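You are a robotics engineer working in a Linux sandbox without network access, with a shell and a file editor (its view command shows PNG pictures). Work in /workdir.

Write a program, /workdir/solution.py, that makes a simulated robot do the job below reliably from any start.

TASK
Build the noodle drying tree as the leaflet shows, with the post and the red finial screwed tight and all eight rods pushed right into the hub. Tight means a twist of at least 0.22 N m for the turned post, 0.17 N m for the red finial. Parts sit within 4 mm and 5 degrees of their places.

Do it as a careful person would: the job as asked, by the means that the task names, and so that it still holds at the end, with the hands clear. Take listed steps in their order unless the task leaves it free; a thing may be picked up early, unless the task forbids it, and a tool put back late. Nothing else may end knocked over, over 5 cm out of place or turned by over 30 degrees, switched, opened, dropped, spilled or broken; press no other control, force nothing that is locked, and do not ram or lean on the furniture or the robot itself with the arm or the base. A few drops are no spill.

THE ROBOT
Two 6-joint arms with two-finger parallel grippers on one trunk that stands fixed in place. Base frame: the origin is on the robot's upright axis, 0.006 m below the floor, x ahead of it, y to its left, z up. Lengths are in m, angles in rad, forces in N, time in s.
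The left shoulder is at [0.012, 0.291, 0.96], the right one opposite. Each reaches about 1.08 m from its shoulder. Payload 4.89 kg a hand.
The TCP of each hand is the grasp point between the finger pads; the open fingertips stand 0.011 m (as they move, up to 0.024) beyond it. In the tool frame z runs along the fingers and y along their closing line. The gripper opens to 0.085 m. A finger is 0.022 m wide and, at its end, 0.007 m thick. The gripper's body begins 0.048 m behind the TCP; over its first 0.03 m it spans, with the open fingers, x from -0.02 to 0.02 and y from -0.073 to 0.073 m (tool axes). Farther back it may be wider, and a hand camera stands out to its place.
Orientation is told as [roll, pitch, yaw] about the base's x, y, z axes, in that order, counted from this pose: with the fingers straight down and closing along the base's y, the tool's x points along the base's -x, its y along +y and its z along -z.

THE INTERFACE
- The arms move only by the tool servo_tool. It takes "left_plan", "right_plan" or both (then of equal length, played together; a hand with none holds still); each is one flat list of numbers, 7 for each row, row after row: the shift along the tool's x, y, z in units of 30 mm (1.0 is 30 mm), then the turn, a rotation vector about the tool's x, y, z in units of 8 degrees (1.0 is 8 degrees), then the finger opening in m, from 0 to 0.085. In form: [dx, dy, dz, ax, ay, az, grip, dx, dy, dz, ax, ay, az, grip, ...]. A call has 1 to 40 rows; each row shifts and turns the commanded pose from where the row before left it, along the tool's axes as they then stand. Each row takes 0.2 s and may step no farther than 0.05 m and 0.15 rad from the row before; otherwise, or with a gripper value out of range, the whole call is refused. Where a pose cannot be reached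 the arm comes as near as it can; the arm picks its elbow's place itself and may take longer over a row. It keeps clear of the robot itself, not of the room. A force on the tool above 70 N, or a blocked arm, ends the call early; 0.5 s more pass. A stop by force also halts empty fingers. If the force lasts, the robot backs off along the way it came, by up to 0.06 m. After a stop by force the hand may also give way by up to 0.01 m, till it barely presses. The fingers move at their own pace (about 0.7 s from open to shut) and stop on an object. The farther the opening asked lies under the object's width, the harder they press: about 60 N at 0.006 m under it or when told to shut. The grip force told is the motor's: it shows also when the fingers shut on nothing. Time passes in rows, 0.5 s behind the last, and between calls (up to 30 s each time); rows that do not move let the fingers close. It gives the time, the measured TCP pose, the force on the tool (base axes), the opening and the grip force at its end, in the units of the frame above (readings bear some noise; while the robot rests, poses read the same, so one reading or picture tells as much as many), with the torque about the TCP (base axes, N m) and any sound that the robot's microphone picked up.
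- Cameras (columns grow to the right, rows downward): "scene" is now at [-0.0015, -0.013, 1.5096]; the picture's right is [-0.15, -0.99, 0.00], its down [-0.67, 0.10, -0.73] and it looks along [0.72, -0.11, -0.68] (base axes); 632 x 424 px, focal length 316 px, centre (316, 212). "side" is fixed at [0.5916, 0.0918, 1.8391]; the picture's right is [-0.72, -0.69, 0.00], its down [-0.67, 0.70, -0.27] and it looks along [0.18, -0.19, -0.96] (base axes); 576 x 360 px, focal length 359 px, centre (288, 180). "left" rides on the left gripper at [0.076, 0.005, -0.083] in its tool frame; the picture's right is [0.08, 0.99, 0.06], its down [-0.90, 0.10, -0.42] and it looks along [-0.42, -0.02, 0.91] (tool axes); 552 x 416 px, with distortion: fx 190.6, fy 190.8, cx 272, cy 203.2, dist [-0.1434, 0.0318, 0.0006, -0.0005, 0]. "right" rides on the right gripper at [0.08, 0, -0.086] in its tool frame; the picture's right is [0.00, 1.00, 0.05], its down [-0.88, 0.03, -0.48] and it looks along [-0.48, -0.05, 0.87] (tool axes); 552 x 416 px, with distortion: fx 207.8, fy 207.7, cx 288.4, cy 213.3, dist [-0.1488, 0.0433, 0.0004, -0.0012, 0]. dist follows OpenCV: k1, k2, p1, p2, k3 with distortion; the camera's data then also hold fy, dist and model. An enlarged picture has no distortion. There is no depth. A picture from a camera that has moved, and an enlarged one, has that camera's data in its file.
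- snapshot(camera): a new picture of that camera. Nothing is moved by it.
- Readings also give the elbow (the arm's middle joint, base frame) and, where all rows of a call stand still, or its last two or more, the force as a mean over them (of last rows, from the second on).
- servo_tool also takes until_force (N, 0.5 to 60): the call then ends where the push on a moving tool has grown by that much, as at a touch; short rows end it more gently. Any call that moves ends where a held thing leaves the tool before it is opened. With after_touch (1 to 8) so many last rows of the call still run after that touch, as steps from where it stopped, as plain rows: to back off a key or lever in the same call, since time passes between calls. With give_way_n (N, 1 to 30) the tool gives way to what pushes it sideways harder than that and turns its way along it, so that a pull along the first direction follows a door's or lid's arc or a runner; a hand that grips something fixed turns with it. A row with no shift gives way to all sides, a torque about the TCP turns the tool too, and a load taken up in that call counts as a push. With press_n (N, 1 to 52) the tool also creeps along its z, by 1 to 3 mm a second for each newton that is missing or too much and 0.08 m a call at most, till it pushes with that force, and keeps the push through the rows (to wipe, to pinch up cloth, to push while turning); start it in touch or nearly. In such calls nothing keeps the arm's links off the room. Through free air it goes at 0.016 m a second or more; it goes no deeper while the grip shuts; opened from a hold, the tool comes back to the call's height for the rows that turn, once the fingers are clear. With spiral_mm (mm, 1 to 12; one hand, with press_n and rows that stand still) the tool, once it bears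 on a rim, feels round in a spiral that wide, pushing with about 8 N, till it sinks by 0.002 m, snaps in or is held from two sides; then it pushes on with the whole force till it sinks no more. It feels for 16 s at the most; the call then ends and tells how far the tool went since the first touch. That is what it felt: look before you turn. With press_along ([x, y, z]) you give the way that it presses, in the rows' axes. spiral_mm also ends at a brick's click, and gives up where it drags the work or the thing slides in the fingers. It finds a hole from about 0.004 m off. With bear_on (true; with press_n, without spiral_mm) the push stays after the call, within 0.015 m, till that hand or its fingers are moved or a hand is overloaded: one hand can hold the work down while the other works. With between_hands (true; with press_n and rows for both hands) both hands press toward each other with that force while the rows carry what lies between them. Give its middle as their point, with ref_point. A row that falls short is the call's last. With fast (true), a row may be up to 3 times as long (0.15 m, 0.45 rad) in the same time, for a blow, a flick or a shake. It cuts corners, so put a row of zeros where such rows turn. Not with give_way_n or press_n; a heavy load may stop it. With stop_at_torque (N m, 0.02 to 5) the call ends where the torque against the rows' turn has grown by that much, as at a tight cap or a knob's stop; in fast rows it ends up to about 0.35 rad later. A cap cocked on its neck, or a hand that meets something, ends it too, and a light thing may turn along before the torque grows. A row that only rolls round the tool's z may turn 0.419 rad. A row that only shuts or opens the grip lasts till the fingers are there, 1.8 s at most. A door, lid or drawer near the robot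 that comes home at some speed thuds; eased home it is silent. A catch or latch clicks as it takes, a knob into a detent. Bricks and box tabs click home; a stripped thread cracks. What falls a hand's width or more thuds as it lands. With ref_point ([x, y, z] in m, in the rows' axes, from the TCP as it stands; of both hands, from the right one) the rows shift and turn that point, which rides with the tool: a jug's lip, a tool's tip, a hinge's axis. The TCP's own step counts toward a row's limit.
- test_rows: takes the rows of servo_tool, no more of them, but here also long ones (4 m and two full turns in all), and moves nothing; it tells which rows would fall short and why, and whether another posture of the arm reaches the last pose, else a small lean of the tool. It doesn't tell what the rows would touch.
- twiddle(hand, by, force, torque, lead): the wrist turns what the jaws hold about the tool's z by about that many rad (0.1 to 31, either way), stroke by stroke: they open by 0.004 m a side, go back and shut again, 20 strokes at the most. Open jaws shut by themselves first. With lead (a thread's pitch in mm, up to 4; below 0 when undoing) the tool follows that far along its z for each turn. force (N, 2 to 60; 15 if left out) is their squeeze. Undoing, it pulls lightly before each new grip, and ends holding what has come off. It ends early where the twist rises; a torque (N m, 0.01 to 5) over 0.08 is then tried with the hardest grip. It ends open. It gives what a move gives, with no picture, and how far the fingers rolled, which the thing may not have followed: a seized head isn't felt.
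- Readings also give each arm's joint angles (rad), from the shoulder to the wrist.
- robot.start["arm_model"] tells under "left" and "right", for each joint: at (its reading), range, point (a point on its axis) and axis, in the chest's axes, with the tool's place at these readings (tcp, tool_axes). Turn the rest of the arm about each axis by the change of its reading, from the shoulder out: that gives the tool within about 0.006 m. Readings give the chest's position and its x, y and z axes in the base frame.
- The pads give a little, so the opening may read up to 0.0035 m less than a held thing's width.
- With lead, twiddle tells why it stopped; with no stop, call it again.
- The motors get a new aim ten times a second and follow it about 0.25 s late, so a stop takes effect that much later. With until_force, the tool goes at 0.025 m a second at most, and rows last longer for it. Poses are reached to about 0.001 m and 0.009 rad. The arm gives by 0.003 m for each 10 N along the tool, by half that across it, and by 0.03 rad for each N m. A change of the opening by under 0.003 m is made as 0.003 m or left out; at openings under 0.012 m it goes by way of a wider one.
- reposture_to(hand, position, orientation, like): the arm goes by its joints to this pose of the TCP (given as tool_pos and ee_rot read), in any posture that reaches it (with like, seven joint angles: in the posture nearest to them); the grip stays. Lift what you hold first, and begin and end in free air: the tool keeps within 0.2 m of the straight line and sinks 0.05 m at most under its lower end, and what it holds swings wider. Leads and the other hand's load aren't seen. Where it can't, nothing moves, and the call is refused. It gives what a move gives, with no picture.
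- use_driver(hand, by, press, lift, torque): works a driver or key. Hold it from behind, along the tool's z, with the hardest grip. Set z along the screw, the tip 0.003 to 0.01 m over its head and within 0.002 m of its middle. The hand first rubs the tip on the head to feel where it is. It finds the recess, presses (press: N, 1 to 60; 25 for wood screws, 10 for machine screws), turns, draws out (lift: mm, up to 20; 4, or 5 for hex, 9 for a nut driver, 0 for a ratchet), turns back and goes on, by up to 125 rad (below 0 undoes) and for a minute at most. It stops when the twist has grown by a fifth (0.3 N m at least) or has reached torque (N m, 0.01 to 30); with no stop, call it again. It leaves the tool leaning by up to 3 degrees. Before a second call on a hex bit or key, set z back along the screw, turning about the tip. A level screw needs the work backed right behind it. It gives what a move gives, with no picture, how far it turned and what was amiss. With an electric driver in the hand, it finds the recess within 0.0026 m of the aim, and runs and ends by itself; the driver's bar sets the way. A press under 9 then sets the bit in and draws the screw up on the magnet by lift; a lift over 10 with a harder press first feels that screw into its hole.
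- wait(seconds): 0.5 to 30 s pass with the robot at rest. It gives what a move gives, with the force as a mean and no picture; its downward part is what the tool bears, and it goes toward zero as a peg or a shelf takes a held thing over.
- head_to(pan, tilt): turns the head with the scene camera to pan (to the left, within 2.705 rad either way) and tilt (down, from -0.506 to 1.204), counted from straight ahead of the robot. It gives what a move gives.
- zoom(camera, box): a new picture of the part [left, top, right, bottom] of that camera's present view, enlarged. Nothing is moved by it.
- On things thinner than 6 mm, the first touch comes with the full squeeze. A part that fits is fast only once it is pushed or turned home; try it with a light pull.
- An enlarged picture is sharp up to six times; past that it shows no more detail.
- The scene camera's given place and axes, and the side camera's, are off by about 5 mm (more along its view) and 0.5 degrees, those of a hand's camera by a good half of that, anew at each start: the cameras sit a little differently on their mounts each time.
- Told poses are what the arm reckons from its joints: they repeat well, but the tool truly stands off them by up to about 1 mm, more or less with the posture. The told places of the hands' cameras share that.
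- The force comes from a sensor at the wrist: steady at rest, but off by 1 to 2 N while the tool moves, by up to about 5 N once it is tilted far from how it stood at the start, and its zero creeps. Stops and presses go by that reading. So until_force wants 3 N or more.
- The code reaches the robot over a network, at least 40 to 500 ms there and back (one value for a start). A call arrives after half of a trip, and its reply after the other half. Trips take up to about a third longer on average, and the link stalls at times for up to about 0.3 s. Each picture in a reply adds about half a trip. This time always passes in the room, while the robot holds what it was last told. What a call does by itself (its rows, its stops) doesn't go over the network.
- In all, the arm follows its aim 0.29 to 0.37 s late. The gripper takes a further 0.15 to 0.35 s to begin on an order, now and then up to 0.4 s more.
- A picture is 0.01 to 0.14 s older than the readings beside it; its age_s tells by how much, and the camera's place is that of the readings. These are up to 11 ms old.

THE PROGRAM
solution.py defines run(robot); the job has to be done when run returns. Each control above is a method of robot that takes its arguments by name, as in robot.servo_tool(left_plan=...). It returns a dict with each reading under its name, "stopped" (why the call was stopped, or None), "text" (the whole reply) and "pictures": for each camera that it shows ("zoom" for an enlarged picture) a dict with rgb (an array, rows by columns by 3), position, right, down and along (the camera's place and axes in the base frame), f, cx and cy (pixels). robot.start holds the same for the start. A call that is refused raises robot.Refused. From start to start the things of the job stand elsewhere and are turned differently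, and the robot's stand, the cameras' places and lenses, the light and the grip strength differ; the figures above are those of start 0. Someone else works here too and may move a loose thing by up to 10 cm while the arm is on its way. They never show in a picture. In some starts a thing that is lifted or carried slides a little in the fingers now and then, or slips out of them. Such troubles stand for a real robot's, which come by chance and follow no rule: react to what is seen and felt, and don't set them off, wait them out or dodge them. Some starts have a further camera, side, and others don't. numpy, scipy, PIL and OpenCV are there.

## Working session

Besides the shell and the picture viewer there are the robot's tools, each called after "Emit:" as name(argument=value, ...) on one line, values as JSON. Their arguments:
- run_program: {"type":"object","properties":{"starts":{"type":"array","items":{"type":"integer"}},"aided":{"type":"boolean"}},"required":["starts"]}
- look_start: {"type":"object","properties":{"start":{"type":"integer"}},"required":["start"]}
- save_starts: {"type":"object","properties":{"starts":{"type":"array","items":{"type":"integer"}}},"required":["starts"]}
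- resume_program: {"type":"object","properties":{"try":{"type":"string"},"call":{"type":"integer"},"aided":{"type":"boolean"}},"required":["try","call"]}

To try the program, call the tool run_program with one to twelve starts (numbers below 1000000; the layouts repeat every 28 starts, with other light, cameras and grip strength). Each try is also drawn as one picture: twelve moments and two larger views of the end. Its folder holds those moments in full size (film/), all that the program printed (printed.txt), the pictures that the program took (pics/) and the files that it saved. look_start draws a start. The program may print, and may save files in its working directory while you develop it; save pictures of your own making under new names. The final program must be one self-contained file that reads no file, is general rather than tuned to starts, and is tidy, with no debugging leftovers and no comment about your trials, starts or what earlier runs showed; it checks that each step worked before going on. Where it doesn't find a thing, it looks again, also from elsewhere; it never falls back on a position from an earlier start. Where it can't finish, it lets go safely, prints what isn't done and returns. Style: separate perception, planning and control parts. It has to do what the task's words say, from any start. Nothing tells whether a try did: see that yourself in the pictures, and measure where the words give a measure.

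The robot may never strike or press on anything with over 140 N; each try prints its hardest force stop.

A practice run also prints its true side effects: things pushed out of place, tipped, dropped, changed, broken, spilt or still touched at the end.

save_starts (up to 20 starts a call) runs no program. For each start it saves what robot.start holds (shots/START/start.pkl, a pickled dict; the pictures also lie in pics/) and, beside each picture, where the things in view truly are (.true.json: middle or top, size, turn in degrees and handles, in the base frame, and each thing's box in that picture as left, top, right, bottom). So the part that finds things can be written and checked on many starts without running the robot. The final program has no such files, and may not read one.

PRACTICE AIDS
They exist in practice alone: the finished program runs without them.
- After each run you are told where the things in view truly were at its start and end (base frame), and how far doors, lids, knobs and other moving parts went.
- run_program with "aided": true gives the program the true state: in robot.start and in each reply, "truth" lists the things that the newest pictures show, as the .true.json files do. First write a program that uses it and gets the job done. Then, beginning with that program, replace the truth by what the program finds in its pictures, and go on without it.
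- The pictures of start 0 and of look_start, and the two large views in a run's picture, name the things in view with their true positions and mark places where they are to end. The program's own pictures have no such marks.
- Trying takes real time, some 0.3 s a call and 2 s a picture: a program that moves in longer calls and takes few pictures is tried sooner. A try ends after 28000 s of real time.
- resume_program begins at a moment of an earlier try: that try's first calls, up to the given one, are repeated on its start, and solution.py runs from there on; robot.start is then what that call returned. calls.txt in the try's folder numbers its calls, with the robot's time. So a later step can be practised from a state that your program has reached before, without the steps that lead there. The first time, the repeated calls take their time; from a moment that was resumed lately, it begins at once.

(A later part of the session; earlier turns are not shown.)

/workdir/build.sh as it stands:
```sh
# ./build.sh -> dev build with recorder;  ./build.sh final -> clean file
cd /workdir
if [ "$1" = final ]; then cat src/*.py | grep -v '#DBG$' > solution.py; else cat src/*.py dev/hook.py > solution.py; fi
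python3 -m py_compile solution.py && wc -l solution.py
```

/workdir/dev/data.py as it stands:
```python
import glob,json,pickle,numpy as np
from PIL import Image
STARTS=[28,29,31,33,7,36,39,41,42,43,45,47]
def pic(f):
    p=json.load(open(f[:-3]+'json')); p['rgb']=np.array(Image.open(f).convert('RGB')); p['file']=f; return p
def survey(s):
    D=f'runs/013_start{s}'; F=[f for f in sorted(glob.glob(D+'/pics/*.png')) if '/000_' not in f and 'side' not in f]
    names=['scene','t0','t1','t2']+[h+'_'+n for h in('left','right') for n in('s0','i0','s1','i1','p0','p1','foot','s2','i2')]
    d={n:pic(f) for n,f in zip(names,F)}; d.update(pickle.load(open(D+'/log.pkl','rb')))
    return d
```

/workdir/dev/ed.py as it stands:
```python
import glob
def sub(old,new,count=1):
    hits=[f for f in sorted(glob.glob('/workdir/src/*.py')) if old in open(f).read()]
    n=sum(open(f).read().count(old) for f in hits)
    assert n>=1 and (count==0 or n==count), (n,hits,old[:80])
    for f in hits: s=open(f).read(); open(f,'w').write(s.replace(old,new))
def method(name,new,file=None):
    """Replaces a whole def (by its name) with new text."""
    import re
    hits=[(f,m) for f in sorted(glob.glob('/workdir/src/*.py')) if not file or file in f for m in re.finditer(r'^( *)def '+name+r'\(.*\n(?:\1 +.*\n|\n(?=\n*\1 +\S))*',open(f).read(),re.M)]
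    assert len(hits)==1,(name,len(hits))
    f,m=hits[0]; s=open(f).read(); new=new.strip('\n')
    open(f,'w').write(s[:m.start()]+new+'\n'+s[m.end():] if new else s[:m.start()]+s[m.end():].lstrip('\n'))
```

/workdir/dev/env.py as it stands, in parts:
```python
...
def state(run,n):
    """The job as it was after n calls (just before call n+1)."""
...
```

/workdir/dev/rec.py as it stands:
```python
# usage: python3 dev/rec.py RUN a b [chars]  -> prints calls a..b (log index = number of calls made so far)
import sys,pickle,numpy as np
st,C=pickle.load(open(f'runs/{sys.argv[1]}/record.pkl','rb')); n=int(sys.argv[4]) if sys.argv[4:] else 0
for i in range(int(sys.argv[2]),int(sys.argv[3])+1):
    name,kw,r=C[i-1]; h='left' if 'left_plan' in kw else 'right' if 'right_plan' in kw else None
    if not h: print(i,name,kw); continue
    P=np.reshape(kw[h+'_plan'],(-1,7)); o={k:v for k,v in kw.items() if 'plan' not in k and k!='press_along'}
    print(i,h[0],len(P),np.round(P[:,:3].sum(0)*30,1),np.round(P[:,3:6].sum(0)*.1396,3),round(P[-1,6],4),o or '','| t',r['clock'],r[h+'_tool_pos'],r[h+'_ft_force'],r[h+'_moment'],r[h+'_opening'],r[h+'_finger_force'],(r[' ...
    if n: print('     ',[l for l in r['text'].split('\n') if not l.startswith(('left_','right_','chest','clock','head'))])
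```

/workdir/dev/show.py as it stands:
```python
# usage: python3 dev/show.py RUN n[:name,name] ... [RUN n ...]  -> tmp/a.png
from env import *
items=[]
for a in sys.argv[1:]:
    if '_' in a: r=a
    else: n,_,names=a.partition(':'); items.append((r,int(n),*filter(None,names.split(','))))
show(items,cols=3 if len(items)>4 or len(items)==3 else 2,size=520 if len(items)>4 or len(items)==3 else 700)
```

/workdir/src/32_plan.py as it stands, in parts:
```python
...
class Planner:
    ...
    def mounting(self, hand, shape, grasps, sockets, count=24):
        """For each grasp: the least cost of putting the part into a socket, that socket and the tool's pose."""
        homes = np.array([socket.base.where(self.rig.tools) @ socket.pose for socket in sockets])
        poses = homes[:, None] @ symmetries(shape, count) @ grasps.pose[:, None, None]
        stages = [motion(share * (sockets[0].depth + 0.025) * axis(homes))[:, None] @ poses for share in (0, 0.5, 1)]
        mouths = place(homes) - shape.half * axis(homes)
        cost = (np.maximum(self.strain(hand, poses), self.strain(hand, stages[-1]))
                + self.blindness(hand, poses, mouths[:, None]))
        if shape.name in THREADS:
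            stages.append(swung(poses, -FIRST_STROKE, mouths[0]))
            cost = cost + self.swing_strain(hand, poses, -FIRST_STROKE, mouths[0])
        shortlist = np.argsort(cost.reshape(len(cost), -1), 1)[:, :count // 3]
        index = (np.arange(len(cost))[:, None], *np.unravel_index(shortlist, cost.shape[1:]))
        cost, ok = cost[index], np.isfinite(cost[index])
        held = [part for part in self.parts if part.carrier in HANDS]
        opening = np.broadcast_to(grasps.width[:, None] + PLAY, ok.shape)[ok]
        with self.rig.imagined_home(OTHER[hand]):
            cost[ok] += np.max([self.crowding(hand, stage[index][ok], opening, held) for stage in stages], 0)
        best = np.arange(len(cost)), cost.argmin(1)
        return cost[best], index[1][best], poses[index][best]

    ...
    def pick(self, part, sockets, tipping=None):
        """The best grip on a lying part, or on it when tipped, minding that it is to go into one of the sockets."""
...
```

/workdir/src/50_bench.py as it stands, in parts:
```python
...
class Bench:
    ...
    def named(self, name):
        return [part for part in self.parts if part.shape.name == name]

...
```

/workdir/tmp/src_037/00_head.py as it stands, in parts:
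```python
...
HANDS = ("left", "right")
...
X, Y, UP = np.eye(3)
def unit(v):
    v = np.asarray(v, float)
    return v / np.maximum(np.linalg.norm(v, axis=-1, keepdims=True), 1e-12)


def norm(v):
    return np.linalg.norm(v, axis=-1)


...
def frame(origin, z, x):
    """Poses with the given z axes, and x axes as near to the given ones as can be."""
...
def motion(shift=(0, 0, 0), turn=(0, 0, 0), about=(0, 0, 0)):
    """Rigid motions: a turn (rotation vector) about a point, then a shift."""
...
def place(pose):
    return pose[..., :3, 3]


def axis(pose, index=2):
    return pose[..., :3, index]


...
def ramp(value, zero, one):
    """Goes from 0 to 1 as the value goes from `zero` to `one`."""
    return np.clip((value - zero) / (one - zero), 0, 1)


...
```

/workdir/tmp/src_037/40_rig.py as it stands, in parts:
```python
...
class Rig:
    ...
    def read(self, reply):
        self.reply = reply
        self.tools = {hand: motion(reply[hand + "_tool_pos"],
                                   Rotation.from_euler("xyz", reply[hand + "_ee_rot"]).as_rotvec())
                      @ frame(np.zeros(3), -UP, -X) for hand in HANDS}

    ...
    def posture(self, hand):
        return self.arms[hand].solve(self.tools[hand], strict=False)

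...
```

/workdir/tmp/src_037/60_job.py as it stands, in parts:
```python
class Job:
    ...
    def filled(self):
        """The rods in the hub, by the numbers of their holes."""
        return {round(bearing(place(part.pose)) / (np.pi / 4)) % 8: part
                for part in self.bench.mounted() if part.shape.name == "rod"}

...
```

View /workdir/tmp/a.png

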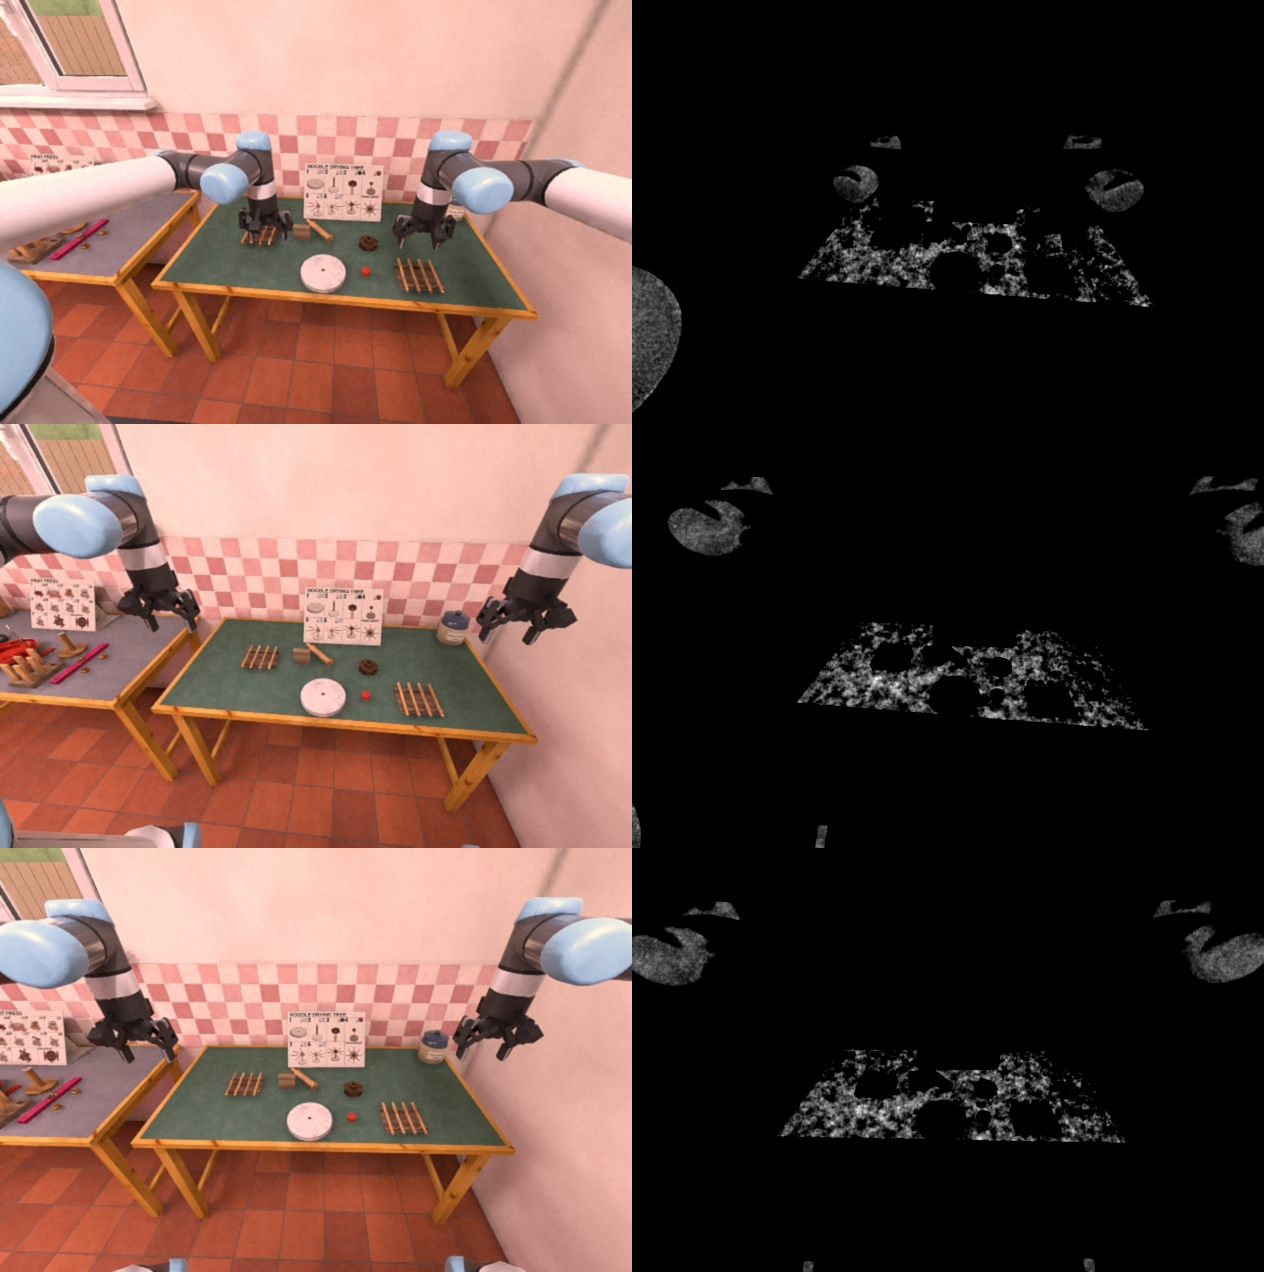

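```bash
cd /workdir && python3 dev/show.py 040_start52 403 404 407 408 423 424
```

```text
(no output)
```

View /workdir/tmp/a.png

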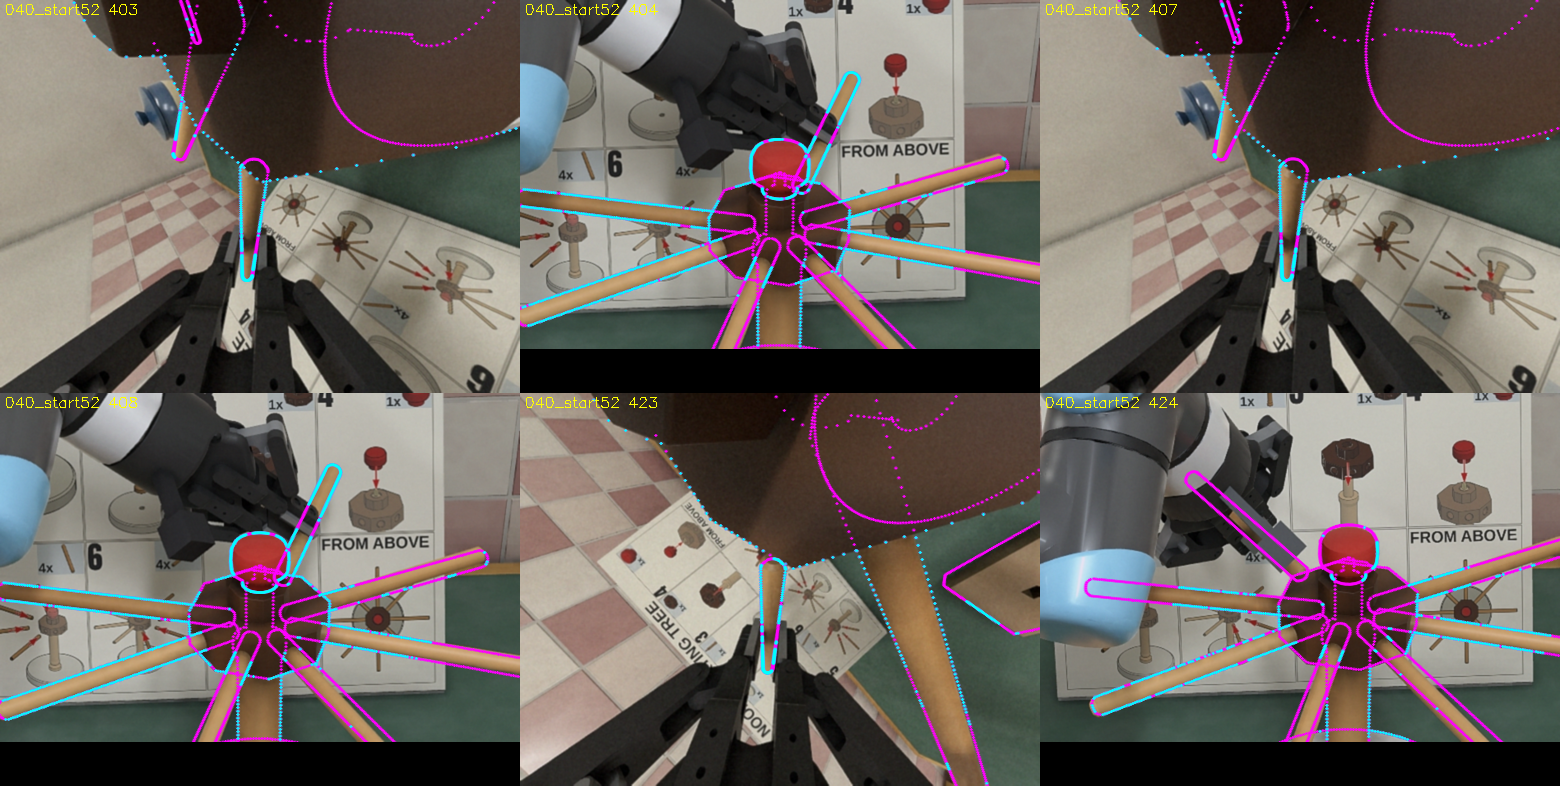

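```bash
cd /workdir && python3 dev/rec.py 040_start54 263 270 | cut -c1-200; cat > tmp/g5.py <<'E'
import sys,re; sys.path.insert(0,'dev')
from env import *
j=state('040_start54',265); j2=state('040_start54',267); a=j.rig.arms['left']
print(j.rig.posture('left'),j2.rig.posture('left'),place(j.rig.tools['left']),place(j2.rig.tools['left']))
R=[]
for d in sorted(glob.glob('runs/03[146]_*')+glob.glob('runs/040_*')):
    log=open(d+'/log.txt').read(); S=pickle.load(open(d+'/states.pkl','rb')); st,C=pickle.load(open(d+'/record.pkl','rb'))
    for n in map(int,re.findall(r'\[(\d+)\] joint',log)):
        P=[p for p in S[n]['parts'] if p[3] in HANDS]
        if P[0][0]!='rod': continue
        _,s,pose,h,_=P[0]; r=C[n-3][2]
        if h+'_tool_pos' not in r: continue
        T=motion(r[h+'_tool_pos'],Rotation.from_euler('xyz',r[h+'_ee_rot']).as_rotvec())@frame(np.zeros(3),-UP,-X)@pose
        tr=[np.array(t['centre']) for t in C[n-1][2].get('truth') or [] if t['name']=='drying rod']
        if not tr: continue
        e=min((place(T)-c for c in tr),key=norm)
        if norm(e)>.02: continue
        out=axis(T)*np.sign(axis(T)@(place(T)-place(S[n]['parts'][0][2]))); eye=np.array(list(C[n-2][2]['pictures'].values())[0]['position'])
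        R.append((-unit(eye-place(T)+.085*s*out)@out,1000*e@out,1000*e[2]))
R=np.array(R)
for lo,hi in zip([-1,-.3,-.1,.1,.2,.3,.4,.5],[-.3,-.1,.1,.2,.3,.4,.5,1]):
    k=(R[:,0]>lo)&(R[:,0]<=hi)
    if k.any(): print(lo,hi,k.sum(),R[k,1:].mean(0).round(1),R[k,1:].std(0).round(1),np.abs(R[k,1:]).max(0).round(1))
E
python3 tmp/g5.py
```

```text
263 l 9 [  40.1  251.7 -204.1] [0.029 0.002 0.19 ] 0.0037  | t 614.1 [0.6626, 0.3144, 1.031] [0.1, 0.4, 0.2] [-0.06, 0.02, 0.0] 0.0113 65.7 
264 zoom {'camera': 'left', 'box': [222, 0, 431, 157]}
265 zoom {'camera': 'left', 'box': [109, 73, 451, 332]}
266 l 8 [-127.4  -86.4 -245.2] [-0.001 -0.002 -0.002] 0.0037  | t 617.3 [0.6451, 0.4405, 1.2911] [0.3, 0.1, 0.5] [-0.03, 0.04, 0.02] 0.0113 65.6 
267 l 11 [ 98.3 126.  324.4] [0.001 0.002 0.003] 0.0037 {'until_force': 9} | t 633.3 [0.6072, 0.3086, 0.9564] [0.1, 0.3, 0.6] [-0.06, 0.01, 0.01] 0.0113 65.7 
268 zoom {'camera': 'left', 'box': [0, 0, 552, 416]}
269 zoom {'camera': 'scene', 'box': [231, 147, 337, 217]}
270 l 3 [10.   0.2 -1.1] [-0.001 -0.005 -0.002] 0.0037  | t 635.4 [0.6151, 0.3017, 0.9563] [-0.3, 0.2, 0.5] [-0.05, -0.03, -0.01] 0.0113 66.0 
[-0.0135  0.3404  1.4352  1.6752  1.6552  2.4448] [-0.0039  0.2732  1.7263  1.8997  1.6557  2.4542] [0.6626 0.3144 1.031 ] [0.6072 0.3086 0.9564]
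-1 -0.3 8 [ 0.3 -0.4] [0.4 0.6] [1.  1.2]
-0.3 -0.1 35 [ 0.4 -0.7] [0.5 0.5] [1.5 1.6]
-0.1 0.1 130 [ 0.6 -0.2] [0.6 0.7] [2.8 2.4]
0.1 0.2 110 [ 0.7 -0.1] [0.7 0.8] [2.9 3.9]
0.2 0.3 21 [ 0.5 -0.5] [0.6 1.1] [2.  3.3]
0.3 0.4 7 [-0.3 -0.4] [0.5 0.5] [1. 1.]
0.4 0.5 4 [ 0.7 -0.5] [0.1 0.2] [0.7 0.6]
0.5 1 5 [ 3.1 -0.7] [1.9 0.9] [6.3 2.6]
```

```bash
cd /workdir && python3 - <<'E'
import sys; sys.path.insert(0,'dev')
from ed import *
method('blindness','''
    def blindness(self, hand, poses, mouths, outward):
        """The cost of working at mouths that lie far from the hand's camera, behind the gripper, or facing away."""
        eye = place(self.rig.mounts[hand])
        sight = mouths - place(poses) - poses[..., :3, :3] @ eye
        averted = np.sum(unit(sight) * outward, -1)
        sight = np.einsum("...ji,...j->...i", poses[..., :3, :3], sight)
        passing = eye[2] + sight[..., 2] * eye[0] / np.maximum(-sight[..., 0], 0.01)
        return 20 * (norm(sight) - 0.1) + 8 * ramp(passing, 0.025, 0.0) + 4 * ramp(averted, 0.35, 0.55)
''')
sub('self.blindness(hand, poses, mouths[:, None]))','self.blindness(hand, poses, mouths[:, None], axis(homes)[:, None]))')
E
cat > tmp/g6.py <<'E'
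import sys,re; sys.path.insert(0,'dev')
from env import *
j=state('040_start52',390); filled=j.filled()
holes=[h for k,h in enumerate(j.holes()) if k not in filled]
for rod in j.bench.named('rod'):
    if rod.carrier is None:
        g=j.planner.pick(rod,holes); print(g.hand,g.cost,place(g.pose),axis(g.pose))
E
python3 tmp/g6.py; sed -n 60,75p runs/037_start21/calls.txt | tr '\n' ';'; ls runs/037_start21/pics | grep png | tr '\n' ' ' | cut -c1-900
```

```text
left 5.486392387983066 [-0.014   0.0051 -0.0757] [ 0.9317 -0.3391  0.1305]
left 7.1066582718667695 [-0.0129  0.0074 -0.0757] [ 0.8586 -0.4957  0.1305]
60 87.5 s servo_tool;61 91.8 s servo_tool;62 93.5 s servo_tool;63 95.1 s servo_tool;64 97.4 s servo_tool;65 98.8 s servo_tool;66 106.0 s servo_tool;67 106.0 s zoom;68 107.7 s servo_tool;69 110.0 s servo_tool;70 111.2 s servo_tool;71 113.3 s servo_tool;72 122.0 s servo_tool;73 123.5 s servo_tool;74 131.9 s servo_tool;75 133.0 s servo_tool;000_left.png 000_right.png 000_scene.png 000_side.png 005_scene.png 006_zoom.png 008_zoom.png 009_zoom.png 010_zoom.png 011_left.png 014_zoom.png 015_left.png 018_zoom.png 019_left.png 023_zoom.png 024_zoom.png 025_zoom.png 026_right.png 028_zoom.png 030_right.png 033_zoom.png 034_right.png 037_zoom.png 038_scene.png 039_scene.png 040_zoom.png 041_scene.png 042_zoom.png 043_scene.png 044_zoom.png 045_scene.png 046_zoom.png 047_zoom.png 048_zoom.png 049_zoom.png 050_scene.png 051_zoom.png 054_left.png 060_zoom.png 063_zoom.png 064_zoom.png 066_zoom.png 067_zoom.png 081_zoom.png 165_left.png 170_zoom.png 172_zoom.png 173_zoom.png 176_zoom.png 177_zoom.png 187_left.png 193_zoom.png 195_zoom.png 196_zoom.png 198_zoom.png 199_zoom.png 211_zoom.png 213_zoom.png 296_left.png 301_zoom.png 303_zoom.png 304_zoom.png 306_zoom.png 307_zoom.png 309_zoom.png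 310_zoom.png 321_right.png 327_zoom.png 329
```

```bash
cd /workdir && ./build.sh && rm -rf tmp/src_041 && cp -r src tmp/src_041
```

```text
2200 solution.py
```

Emit:
run_program(starts=[5018,5019,5020,5021,5022,5023,5025,5026,5028,5007,5036,5032], aided=true)

```text
start 5018: the program ran to its end; ended at 1078 s after 482 calls; force stops 0; side effects: none; picture: runs/041_start5018/film.png
truly, at the start (base frame, m): marble foot middle [0.674, 0.004, 0.747], turned -158.0 degrees; eight-sided hub middle [0.903, -0.089, 0.754], turned -175.0 degrees; drying rod middle [0.838, 0.359, 0.756], turned 100.0 degrees; drying rod middle [0.846, 0.316, 0.756], turned 100.0 degrees; drying rod middle [0.853, 0.275, 0.756], turned 100.0 degrees; drying rod middle [0.861, 0.23, 0.756], turned 100.0 degrees; drying rod middle [0.654, -0.31, 0.756], turned 112.0 degrees; drying rod middle [0.67, -0.35, 0.756], turned 112.0 degrees; drying rod middle [0.686, -0.389, 0.756], turned 112.0 degrees; drying rod middle [0.702, -0.429, 0.756], turned 112.0 degrees; turned post middle [0.952, 0.032, 0.76], turned -120.0 degrees; red finial middle [0.719, -0.18, 0.747], turned -11.0 degrees; rod rest middle [0.678, -0.369, 0.745], turned -68.0 degrees; tonic water can middle [0.881, -0.342, 0.79], turned 138.0 degrees
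truly, at the end (base frame, m): marble foot middle [0.674, 0.004, 0.747], turned -158.0 degrees; eight-sided hub middle [0.674, 0.003, 0.938], turned -179.0 degrees; drying rod middle [0.746, 0.078, 0.927], turned 136.0 degrees; drying rod middle [0.599, 0.075, 0.928], turned -134.0 degrees; drying rod middle [0.57, 0.001, 0.928], turned -88.0 degrees; drying rod middle [0.602, -0.071, 0.927], turned -44.0 degrees; drying rod middle [0.778, 0.006, 0.927], turned 91.0 degrees; drying rod middle [0.749, -0.068, 0.927], turned 46.0 degrees; drying rod middle [0.676, -0.1, 0.927], turned 1.0 degrees; drying rod middle [0.673, 0.107, 0.927], turned 1.0 degrees; turned post middle [0.674, 0.004, 0.861], turned 86.0 degrees; red finial middle [0.674, 0.004, 0.975], turned 33.0 degrees
The noodle drying tree is built.
calls 482 cpu 77 MB 402

start 5019: the program ran to its end; ended at 1140 s after 497 calls; force stops 0; side effects: none; picture: runs/041_start5019/film.png
truly, at the start (base frame, m): marble foot middle [0.735, 0.192, 0.747], turned -83.0 degrees; eight-sided hub middle [0.9, -0.022, 0.754], turned 36.0 degrees; drying rod middle [0.731, 0.472, 0.756], turned 54.0 degrees; drying rod middle [0.707, 0.439, 0.756], turned 54.0 degrees; drying rod middle [0.68, 0.401, 0.756], turned 54.0 degrees; drying rod middle [0.656, 0.368, 0.756], turned 54.0 degrees; drying rod middle [0.731, -0.122, 0.756], turned -86.0 degrees; drying rod middle [0.733, -0.166, 0.756], turned 94.0 degrees; drying rod middle [0.736, -0.209, 0.756], turned 94.0 degrees; drying rod middle [0.739, -0.253, 0.756], turned -86.0 degrees; turned post middle [0.91, 0.481, 0.751], turned 110.0 degrees; red finial middle [0.745, 0.062, 0.747], turned 67.0 degrees; rod rest middle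 [0.694, 0.42, 0.745], turned -126.0 degrees; rod rest middle [0.734, -0.186, 0.745], turned -86.0 degrees; chick peas tin middle [0.545, 0.607, 0.786], turned 25.0 degrees; post block middle [0.864, 0.394, 0.744], turned -22.0 degrees
truly, at the end (base frame, m): marble foot middle [0.735, 0.192, 0.747], turned -83.0 degrees; eight-sided hub middle [0.735, 0.192, 0.937], turned 88.0 degrees; drying rod middle [0.632, 0.195, 0.926], turned 89.0 degrees; drying rod middle [0.66, 0.122, 0.926], turned 132.0 degrees; drying rod middle [0.731, 0.089, 0.926], turned -2.0 degrees; drying rod middle [0.738, 0.295, 0.926], turned -1.0 degrees; drying rod middle [0.806, 0.117, 0.926], turned -137.0 degrees; drying rod middle [0.838, 0.188, 0.926], turned 88.0 degrees; drying rod middle [0.81, 0.263, 0.926], turned 134.0 degrees; drying rod middle [0.664, 0.267, 0.926], turned 44.0 degrees; turned post middle [0.735, 0.192, 0.86], turned 37.0 degrees; red finial middle [0.735, 0.192, 0.974], turned 128.0 degrees
The noodle drying tree is built.
calls 497 cpu 82 MB 381

start 5020: the program ran to its end; ended at 1355 s after 643 calls; force stops 0; side effects: none; picture: runs/041_start5020/film.png
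truly, at the start (base frame, m): marble foot middle [0.864, 0.052, 0.75], turned -84.0 degrees; eight-sided hub middle [1.045, -0.029, 0.758], turned -123.0 degrees; drying rod middle [0.82, 0.466, 0.76], turned 52.0 degrees; drying rod middle [0.792, 0.429, 0.76], turned 52.0 degrees; drying rod middle [0.763, 0.393, 0.76], turned 52.0 degrees; drying rod middle [0.737, 0.358, 0.76], turned 52.0 degrees; drying rod middle [0.936, -0.232, 0.76], turned 74.0 degrees; drying rod middle [0.923, -0.277, 0.76], turned 74.0 degrees; drying rod middle [0.911, -0.319, 0.76], turned 74.0 degrees; drying rod middle [0.897, -0.366, 0.76], turned 74.0 degrees; turned post middle [1.071, 0.248, 0.754], turned -92.0 degrees; red finial middle [0.961, -0.092, 0.75], turned 168.0 degrees; tonic water can middle [0.779, -0.523, 0.792], turned -152.0 degrees; rod rest middle [0.917, -0.298, 0.748], turned -106.0 degrees
truly, at the end (base frame, m): marble foot middle [0.864, 0.052, 0.75], turned -84.0 degrees; eight-sided hub middle [0.864, 0.052, 0.953], turned 164.0 degrees; drying rod middle [0.894, 0.157, 0.941], turned -15.0 degrees; drying rod middle [0.918, -0.044, 0.941], turned -149.0 degrees; drying rod middle [0.97, 0.023, 0.941], turned -105.0 degrees; drying rod middle [0.96, 0.107, 0.941], turned 120.0 degrees; drying rod middle [0.81, 0.147, 0.941], turned -149.0 degrees; drying rod middle [0.759, 0.082, 0.94], turned -106.0 degrees; drying rod middle [0.769, -0.003, 0.941], turned -62.0 degrees; drying rod middle [0.835, -0.054, 0.941], turned -16.0 degrees; turned post middle [0.864, 0.052, 0.871], turned 7.0 degrees; red finial middle [0.864, 0.052, 0.992], turned -142.0 degrees
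The noodle drying tree is built.
calls 643 cpu 72 MB 382

start 5021: the program ran to its end; ended at 1275 s after 531 calls; force stops 0; side effects: none; picture: runs/041_start5021/film.png
truly, at the start (base frame, m): marble foot middle [0.698, 0.028, 0.763], turned -74.0 degrees; eight-sided hub middle [0.884, -0.1, 0.77], turned 15.0 degrees; drying rod middle [0.756, 0.484, 0.772], turned 84.0 degrees; drying rod middle [0.751, 0.438, 0.772], turned 84.0 degrees; drying rod middle [0.746, 0.392, 0.772], turned 84.0 degrees; drying rod middle [0.741, 0.346, 0.772], turned 84.0 degrees; drying rod middle [0.859, -0.216, 0.772], turned 63.0 degrees; drying rod middle [0.838, -0.257, 0.772], turned 63.0 degrees; drying rod middle [0.818, -0.299, 0.772], turned 63.0 degrees; drying rod middle [0.797, -0.34, 0.772], turned 63.0 degrees; turned post middle [0.947, 0.221, 0.767], turned -86.0 degrees; red finial middle [0.765, -0.138, 0.763], turned 95.0 degrees; rod rest middle [0.749, 0.417, 0.76], turned -96.0 degrees; post block middle [0.883, 0.259, 0.759], turned -85.0 degrees; rod rest middle [0.828, -0.277, 0.76], turned -117.0 degrees
truly, at the end (base frame, m): marble foot middle [0.697, 0.028, 0.763], turned -74.0 degrees; eight-sided hub middle [0.697, 0.028, 0.965], turned 24.0 degrees; drying rod middle [0.658, -0.074, 0.953], turned -21.0 degrees; drying rod middle [0.597, -0.016, 0.953], turned -66.0 degrees; drying rod middle [0.736, 0.131, 0.953], turned 160.0 degrees; drying rod middle [0.653, 0.129, 0.953], turned -156.0 degrees; drying rod middle [0.798, 0.072, 0.953], turned -68.0 degrees; drying rod middle [0.8, -0.01, 0.954], turned 70.0 degrees; drying rod middle [0.741, -0.072, 0.953], turned 23.0 degrees; drying rod middle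 [0.595, 0.069, 0.953], turned -111.0 degrees; turned post middle [0.697, 0.028, 0.883], turned 145.0 degrees; red finial middle [0.697, 0.028, 1.004], turned 64.0 degrees
The noodle drying tree is built.
calls 531 cpu 94 MB 388

start 5022: the program ran to its end; ended at 1073 s after 495 calls; force stops 0; side effects: none; picture: runs/041_start5022/film.png
truly, at the start (base frame, m): marble foot middle [0.738, 0.077, 0.75], turned -173.0 degrees; eight-sided hub middle [0.906, -0.092, 0.757], turned -5.0 degrees; drying rod middle [0.924, 0.387, 0.758], turned 49.0 degrees; drying rod middle [0.897, 0.357, 0.758], turned 49.0 degrees; drying rod middle [0.869, 0.325, 0.758], turned 49.0 degrees; drying rod middle [0.839, 0.291, 0.758], turned 49.0 degrees; drying rod middle [0.79, -0.23, 0.758], turned 84.0 degrees; drying rod middle [0.785, -0.275, 0.758], turned 84.0 degrees; drying rod middle [0.781, -0.315, 0.758], turned 84.0 degrees; drying rod middle [0.788, -0.341, 0.758], turned 84.0 degrees; turned post middle [0.984, 0.055, 0.754], turned 14.0 degrees; red finial middle [0.782, -0.127, 0.75], turned 8.0 degrees; rod rest middle [0.783, -0.295, 0.747], turned -96.0 degrees; plum tomatoes tin middle [0.859, -0.508, 0.789], turned -17.0 degrees; rod rest middle [0.882, 0.34, 0.747], turned -131.0 degrees
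truly, at the end (base frame, m): marble foot middle [0.738, 0.077, 0.75], turned -173.0 degrees; eight-sided hub middle [0.738, 0.077, 0.936], turned 55.0 degrees; drying rod middle [0.655, 0.135, 0.925], turned -125.0 degrees; drying rod middle [0.638, 0.061, 0.925], turned 100.0 degrees; drying rod middle [0.755, -0.023, 0.925], turned -170.0 degrees; drying rod middle [0.679, -0.005, 0.925], turned -35.0 degrees; drying rod middle [0.821, 0.019, 0.926], turned 55.0 degrees; drying rod middle [0.722, 0.177, 0.926], turned -171.0 degrees; drying rod middle [0.838, 0.095, 0.926], turned 97.0 degrees; drying rod middle [0.797, 0.159, 0.926], turned 145.0 degrees; turned post middle [0.738, 0.077, 0.861], turned -110.0 degrees; red finial middle [0.738, 0.077, 0.972], turned 147.0 degrees
The noodle drying tree is built.
calls 495 cpu 81 MB 373

start 5023: the program ran to its end; ended at 1235 s after 583 calls; force stops 0; side effects: none; picture: runs/041_start5023/film.png
truly, at the start (base frame, m): marble foot middle [0.914, -0.233, 0.761], turned -115.0 degrees; eight-sided hub middle [0.945, -0.395, 0.769], turned -59.0 degrees; drying rod middle [0.922, 0.204, 0.77], turned 74.0 degrees; drying rod middle [0.91, 0.161, 0.77], turned 74.0 degrees; drying rod middle [0.898, 0.121, 0.77], turned 74.0 degrees; drying rod middle [0.885, 0.076, 0.77], turned 74.0 degrees; drying rod middle [0.77, -0.524, 0.77], turned 65.0 degrees; drying rod middle [0.752, -0.564, 0.77], turned 65.0 degrees; drying rod middle [0.733, -0.605, 0.77], turned 65.0 degrees; drying rod middle [0.715, -0.645, 0.77], turned -115.0 degrees; turned post middle [1.05, -0.081, 0.765], turned 80.0 degrees; red finial middle [0.736, -0.24, 0.761], turned -90.0 degrees; tonic water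 can middle [0.599, -0.432, 0.804], turned -39.0 degrees; rod rest middle [0.743, -0.583, 0.759], turned -115.0 degrees
truly, at the end (base frame, m): marble foot middle [0.914, -0.233, 0.761], turned -115.0 degrees; eight-sided hub middle [0.915, -0.234, 0.956], turned -53.0 degrees; drying rod middle [0.85, -0.15, 0.945], turned 38.0 degrees; drying rod middle [0.929, -0.129, 0.944], turned 175.0 degrees; drying rod middle [0.81, -0.22, 0.945], turned -96.0 degrees; drying rod middle [0.831, -0.298, 0.945], turned -51.0 degrees; drying rod middle [0.9, -0.338, 0.945], turned -8.0 degrees; drying rod middle [0.999, -0.17, 0.944], turned 127.0 degrees; drying rod middle [1.019, -0.248, 0.944], turned 82.0 degrees; drying rod middle [0.978, -0.318, 0.945], turned -143.0 degrees; turned post middle [0.914, -0.233, 0.877], turned 16.0 degrees; red finial middle [0.914, -0.233, 0.993], turned -20.0 degrees; tonic water can middle [0.599, -0.432, 0.804], turned -39.0 degrees
The noodle drying tree is built.
calls 583 cpu 80 MB 386

start 5025: the program ran to its end; ended at 1069 s after 524 calls; force stops 0; side effects: none; picture: runs/041_start5025/film.png
truly, at the start (base frame, m): marble foot middle [0.859, 0.288, 0.762], turned 114.0 degrees; eight-sided hub middle [0.947, 0.043, 0.77], turned -151.0 degrees; drying rod middle [0.753, 0.708, 0.772], turned 68.0 degrees; drying rod middle [0.736, 0.666, 0.772], turned 68.0 degrees; drying rod middle [0.718, 0.624, 0.772], turned 68.0 degrees; drying rod middle [0.702, 0.584, 0.772], turned 68.0 degrees; drying rod middle [0.728, 0.03, 0.772], turned 93.0 degrees; drying rod middle [0.73, -0.015, 0.772], turned 93.0 degrees; drying rod middle [0.732, -0.058, 0.772], turned 93.0 degrees; drying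 rod middle [0.735, -0.106, 0.772], turned -87.0 degrees; turned post middle [0.886, 0.434, 0.766], turned -152.0 degrees; red finial middle [0.819, 0.134, 0.762], turned -43.0 degrees; post block middle [0.816, 0.478, 0.759], turned -58.0 degrees; table salt box middle [0.654, 0.171, 0.807], turned 41.0 degrees; rod rest middle [0.731, -0.037, 0.76], turned -87.0 degrees; rod rest middle [0.727, 0.646, 0.76], turned -112.0 degrees
truly, at the end (base frame, m): marble foot middle [0.859, 0.288, 0.762], turned 114.0 degrees; eight-sided hub middle [0.859, 0.288, 0.961], turned 98.0 degrees; drying rod middle [0.844, 0.395, 0.949], turned 7.0 degrees; drying rod middle [0.945, 0.224, 0.949], turned -126.0 degrees; drying rod middle [0.924, 0.374, 0.949], turned -38.0 degrees; drying rod middle [0.965, 0.302, 0.949], turned 96.0 degrees; drying rod middle [0.874, 0.182, 0.949], turned 8.0 degrees; drying rod middle [0.793, 0.202, 0.949], turned -36.0 degrees; drying rod middle [0.752, 0.274, 0.949], turned -82.0 degrees; drying rod middle [0.773, 0.354, 0.949], turned 52.0 degrees; turned post middle [0.859, 0.288, 0.881], turned -140.0 degrees; red finial middle [0.859, 0.288, 0.999], turned 42.0 degrees
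The noodle drying tree is built.
calls 524 cpu 104 MB 381

start 5026: the program ran to its end; ended at 1171 s after 544 calls; force stops 0; side effects: none; picture: runs/041_start5026/film.png
truly, at the start (base frame, m): 
truly, at the end (base frame, m): marble foot middle [0.821, -0.042, 0.764], turned -109.0 degrees; eight-sided hub middle [0.821, -0.042, 0.948], turned -64.0 degrees; drying rod middle [0.911, 0.001, 0.937], turned 117.0 degrees; drying rod middle [0.855, 0.052, 0.937], turned 160.0 degrees; drying rod middle [0.777, 0.048, 0.937], turned -153.0 degrees; drying rod middle [0.731, -0.085, 0.937], turned -64.0 degrees; drying rod middle [0.787, -0.135, 0.937], turned -20.0 degrees; drying rod middle [0.727, -0.008, 0.937], turned -109.0 degrees; drying rod middle [0.865, -0.131, 0.937], turned 27.0 degrees; drying rod middle [0.915, -0.074, 0.937], turned 71.0 degrees; turned post middle [0.821, -0.042, 0.874], turned 86.0 degrees; red finial middle [0.821, -0.042, 0.984], turned 9.0 degrees
The noodle drying tree is built.
calls 544 cpu 88 MB 373

start 5028: the program ran to its end; ended at 1217 s after 493 calls; force stops 0; side effects: none; picture: runs/041_start5028/film.png
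truly, at the start (base frame, m): marble foot middle [0.774, 0.184, 0.762], turned -60.0 degrees; eight-sided hub middle [0.925, -0.012, 0.769], turned -100.0 degrees; drying rod middle [0.664, 0.636, 0.771], turned 89.0 degrees; drying rod middle [0.663, 0.591, 0.771], turned 89.0 degrees; drying rod middle [0.663, 0.545, 0.771], turned 89.0 degrees; drying rod middle [0.655, 0.5, 0.771], turned 89.0 degrees; drying rod middle [0.803, -0.135, 0.771], turned 88.0 degrees; drying rod middle [0.806, -0.161, 0.771], turned 89.0 degrees; drying rod middle [0.805, -0.207, 0.771], turned 89.0 degrees; drying rod middle [0.805, -0.253, 0.771], turned 89.0 degrees; turned post middle [0.712, 0.345, 0.765], turned 76.0 degrees; red finial middle [0.786, -0.03, 0.762], turned -101.0 degrees; post block middle [0.763, 0.396, 0.759], turned -20.0 degrees; rod rest middle [0.663, 0.569, 0.759], turned -91.0 degrees; rod rest middle [0.806, -0.183, 0.759], turned -91.0 degrees
truly, at the end (base frame, m): marble foot middle [0.774, 0.184, 0.762], turned -60.0 degrees; eight-sided hub middle [0.774, 0.184, 0.962], turned 154.0 degrees; drying rod middle [0.876, 0.22, 0.95], turned 110.0 degrees; drying rod middle [0.738, 0.286, 0.95], turned -161.0 degrees; drying rod middle [0.676, 0.231, 0.95], turned -115.0 degrees; drying rod middle [0.671, 0.147, 0.95], turned -70.0 degrees; drying rod middle [0.871, 0.137, 0.951], turned 64.0 degrees; drying rod middle [0.81, 0.082, 0.95], turned 20.0 degrees; drying rod middle [0.727, 0.086, 0.951], turned -26.0 degrees; drying rod middle [0.821, 0.281, 0.95], turned 155.0 degrees; turned post middle [0.774, 0.184, 0.881], turned 17.0 degrees; red finial middle [0.774, 0.184, 1.0], turned 168.0 degrees
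The noodle drying tree is built.
calls 493 cpu 99 MB 383

start 5007: the program ran to its end; ended at 1358 s after 555 calls; force stops 0; side effects: none; picture: runs/041_start5007/film.png
truly, at the start (base frame, m): marble foot middle [0.756, 0.25, 0.746], turned -151.0 degrees; eight-sided hub middle [0.845, 0.019, 0.753], turned -11.0 degrees; drying rod middle [0.759, 0.577, 0.755], turned 129.0 degrees; drying rod middle [0.787, 0.542, 0.755], turned 129.0 degrees; drying rod middle [0.816, 0.507, 0.755], turned 129.0 degrees; drying rod middle [0.845, 0.471, 0.755], turned 129.0 degrees; drying rod middle [0.841, -0.128, 0.755], turned 96.0 degrees; drying rod middle [0.845, -0.173, 0.755], turned 96.0 degrees; drying rod middle [0.85, -0.218, 0.755], turned 96.0 degrees; drying rod middle [0.855, -0.264, 0.755], turned 96.0 degrees; turned post middle [0.976, 0.248, 0.75], turned -56.0 degrees; red finial middle [0.76, -0.031, 0.746], turned 36.0 degrees; rod rest middle [0.801, 0.525, 0.743], turned -51.0 degrees; rod rest middle [0.848, -0.195, 0.743], turned -84.0 degrees; post block middle [1.0, 0.339, 0.743], turned -78.0 degrees
truly, at the end (base frame, m): marble foot middle [0.757, 0.25, 0.746], turned -151.0 degrees; eight-sided hub middle [0.757, 0.25, 0.945], turned 34.0 degrees; drying rod middle [0.696, 0.34, 0.933], turned -146.0 degrees; drying rod middle [0.777, 0.356, 0.933], turned 169.0 degrees; drying rod middle [0.846, 0.31, 0.934], turned 124.0 degrees; drying rod middle [0.863, 0.23, 0.933], turned -101.0 degrees; drying rod middle [0.666, 0.191, 0.933], turned -57.0 degrees; drying rod middle [0.817, 0.161, 0.933], turned 34.0 degrees; drying rod middle [0.735, 0.144, 0.934], turned -12.0 degrees; drying rod middle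 [0.65, 0.271, 0.933], turned -100.0 degrees; turned post middle [0.757, 0.25, 0.864], turned 42.0 degrees; red finial middle [0.757, 0.25, 0.983], turned 20.0 degrees
The noodle drying tree is built.
calls 555 cpu 84 MB 417

start 5036: the program ran to its end; ended at 1225 s after 531 calls; force stops 0; side effects: none; picture: runs/041_start5036/film.png
truly, at the start (base frame, m): marble foot middle [0.864, 0.127, 0.757], turned -74.0 degrees; eight-sided hub middle [0.926, -0.028, 0.764], turned -55.0 degrees; drying rod middle [0.634, 0.524, 0.766], turned 136.0 degrees; drying rod middle [0.666, 0.493, 0.766], turned 136.0 degrees; drying rod middle [0.699, 0.461, 0.766], turned 136.0 degrees; drying rod middle [0.731, 0.43, 0.766], turned 136.0 degrees; drying rod middle [0.762, -0.187, 0.766], turned 113.0 degrees; drying rod middle [0.779, -0.228, 0.766], turned 113.0 degrees; drying rod middle [0.797, -0.27, 0.766], turned 113.0 degrees; drying rod middle [0.814, -0.311, 0.766], turned 113.0 degrees; turned post middle [0.912, 0.332, 0.761], turned -64.0 degrees; red finial middle [0.662, -0.095, 0.757], turned 107.0 degrees; tonic water can middle [0.7, 0.246, 0.799], turned 67.0 degrees; rod rest middle [0.787, -0.248, 0.754], turned -67.0 degrees; rod rest middle [0.682, 0.478, 0.754], turned -44.0 degrees; post block middle [0.843, 0.32, 0.754], turned -62.0 degrees
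truly, at the end (base frame, m): marble foot middle [0.791, 0.137, 0.757], turned -74.0 degrees; eight-sided hub middle [0.791, 0.138, 0.954], turned 132.0 degrees; drying rod middle [0.711, 0.067, 0.942], turned -48.0 degrees; drying rod middle [0.684, 0.145, 0.942], turned -94.0 degrees; drying rod middle [0.721, 0.218, 0.942], turned -138.0 degrees; drying rod middle [0.797, 0.245, 0.942], turned -4.0 degrees; drying rod middle [0.872, 0.208, 0.943], turned 131.0 degrees; drying rod middle [0.898, 0.131, 0.942], turned 88.0 degrees; drying rod middle [0.863, 0.058, 0.942], turned 42.0 degrees; drying rod middle [0.786, 0.031, 0.943], turned -3.0 degrees; turned post middle [0.791, 0.137, 0.874], turned 5.0 degrees; red finial middle [0.791, 0.137, 0.992], turned -149.0 degrees
The noodle drying tree is built.
calls 531 cpu 90 MB 377

start 5032: the program ran to its end; ended at 1292 s after 553 calls; force stops 0; side effects: none; picture: runs/041_start5032/film.png
truly, at the start (base frame, m): marble foot middle [0.804, 0.24, 0.754], turned 98.0 degrees; eight-sided hub middle [1.003, 0.077, 0.761], turned 95.0 degrees; drying rod middle [0.882, 0.673, 0.763], turned 70.0 degrees; drying rod middle [0.868, 0.633, 0.763], turned 70.0 degrees; drying rod middle [0.853, 0.592, 0.763], turned 70.0 degrees; drying rod middle [0.839, 0.551, 0.763], turned -110.0 degrees; drying rod middle [0.861, -0.046, 0.763], turned 102.0 degrees; drying rod middle [0.881, -0.105, 0.763], turned 101.0 degrees; drying rod middle [0.879, -0.131, 0.763], turned 102.0 degrees; drying rod middle [0.888, -0.173, 0.763], turned 102.0 degrees; turned post middle [1.088, 0.45, 0.758], turned -163.0 degrees; red finial middle [0.88, 0.04, 0.754], turned 27.0 degrees; tonic water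 can middle [0.688, 0.514, 0.797], turned 28.0 degrees
truly, at the end (base frame, m): marble foot middle [0.805, 0.238, 0.754], turned 94.0 degrees; eight-sided hub middle [0.806, 0.238, 0.943], turned 104.0 degrees; drying rod middle [0.859, 0.325, 0.932], turned 149.0 degrees; drying rod middle [0.905, 0.263, 0.932], turned -75.0 degrees; drying rod middle [0.893, 0.185, 0.932], turned -122.0 degrees; drying rod middle [0.753, 0.151, 0.932], turned 148.0 degrees; drying rod middle [0.706, 0.215, 0.932], turned -76.0 degrees; drying rod middle [0.781, 0.338, 0.932], turned -166.0 degrees; drying rod middle [0.718, 0.291, 0.933], turned -119.0 degrees; drying rod middle [0.831, 0.139, 0.932], turned 14.0 degrees; turned post middle [0.805, 0.238, 0.867], turned -89.0 degrees; red finial middle [0.805, 0.238, 0.98], turned 13.0 degrees
The noodle drying tree is built.
calls 553 cpu 105 MB 402
```

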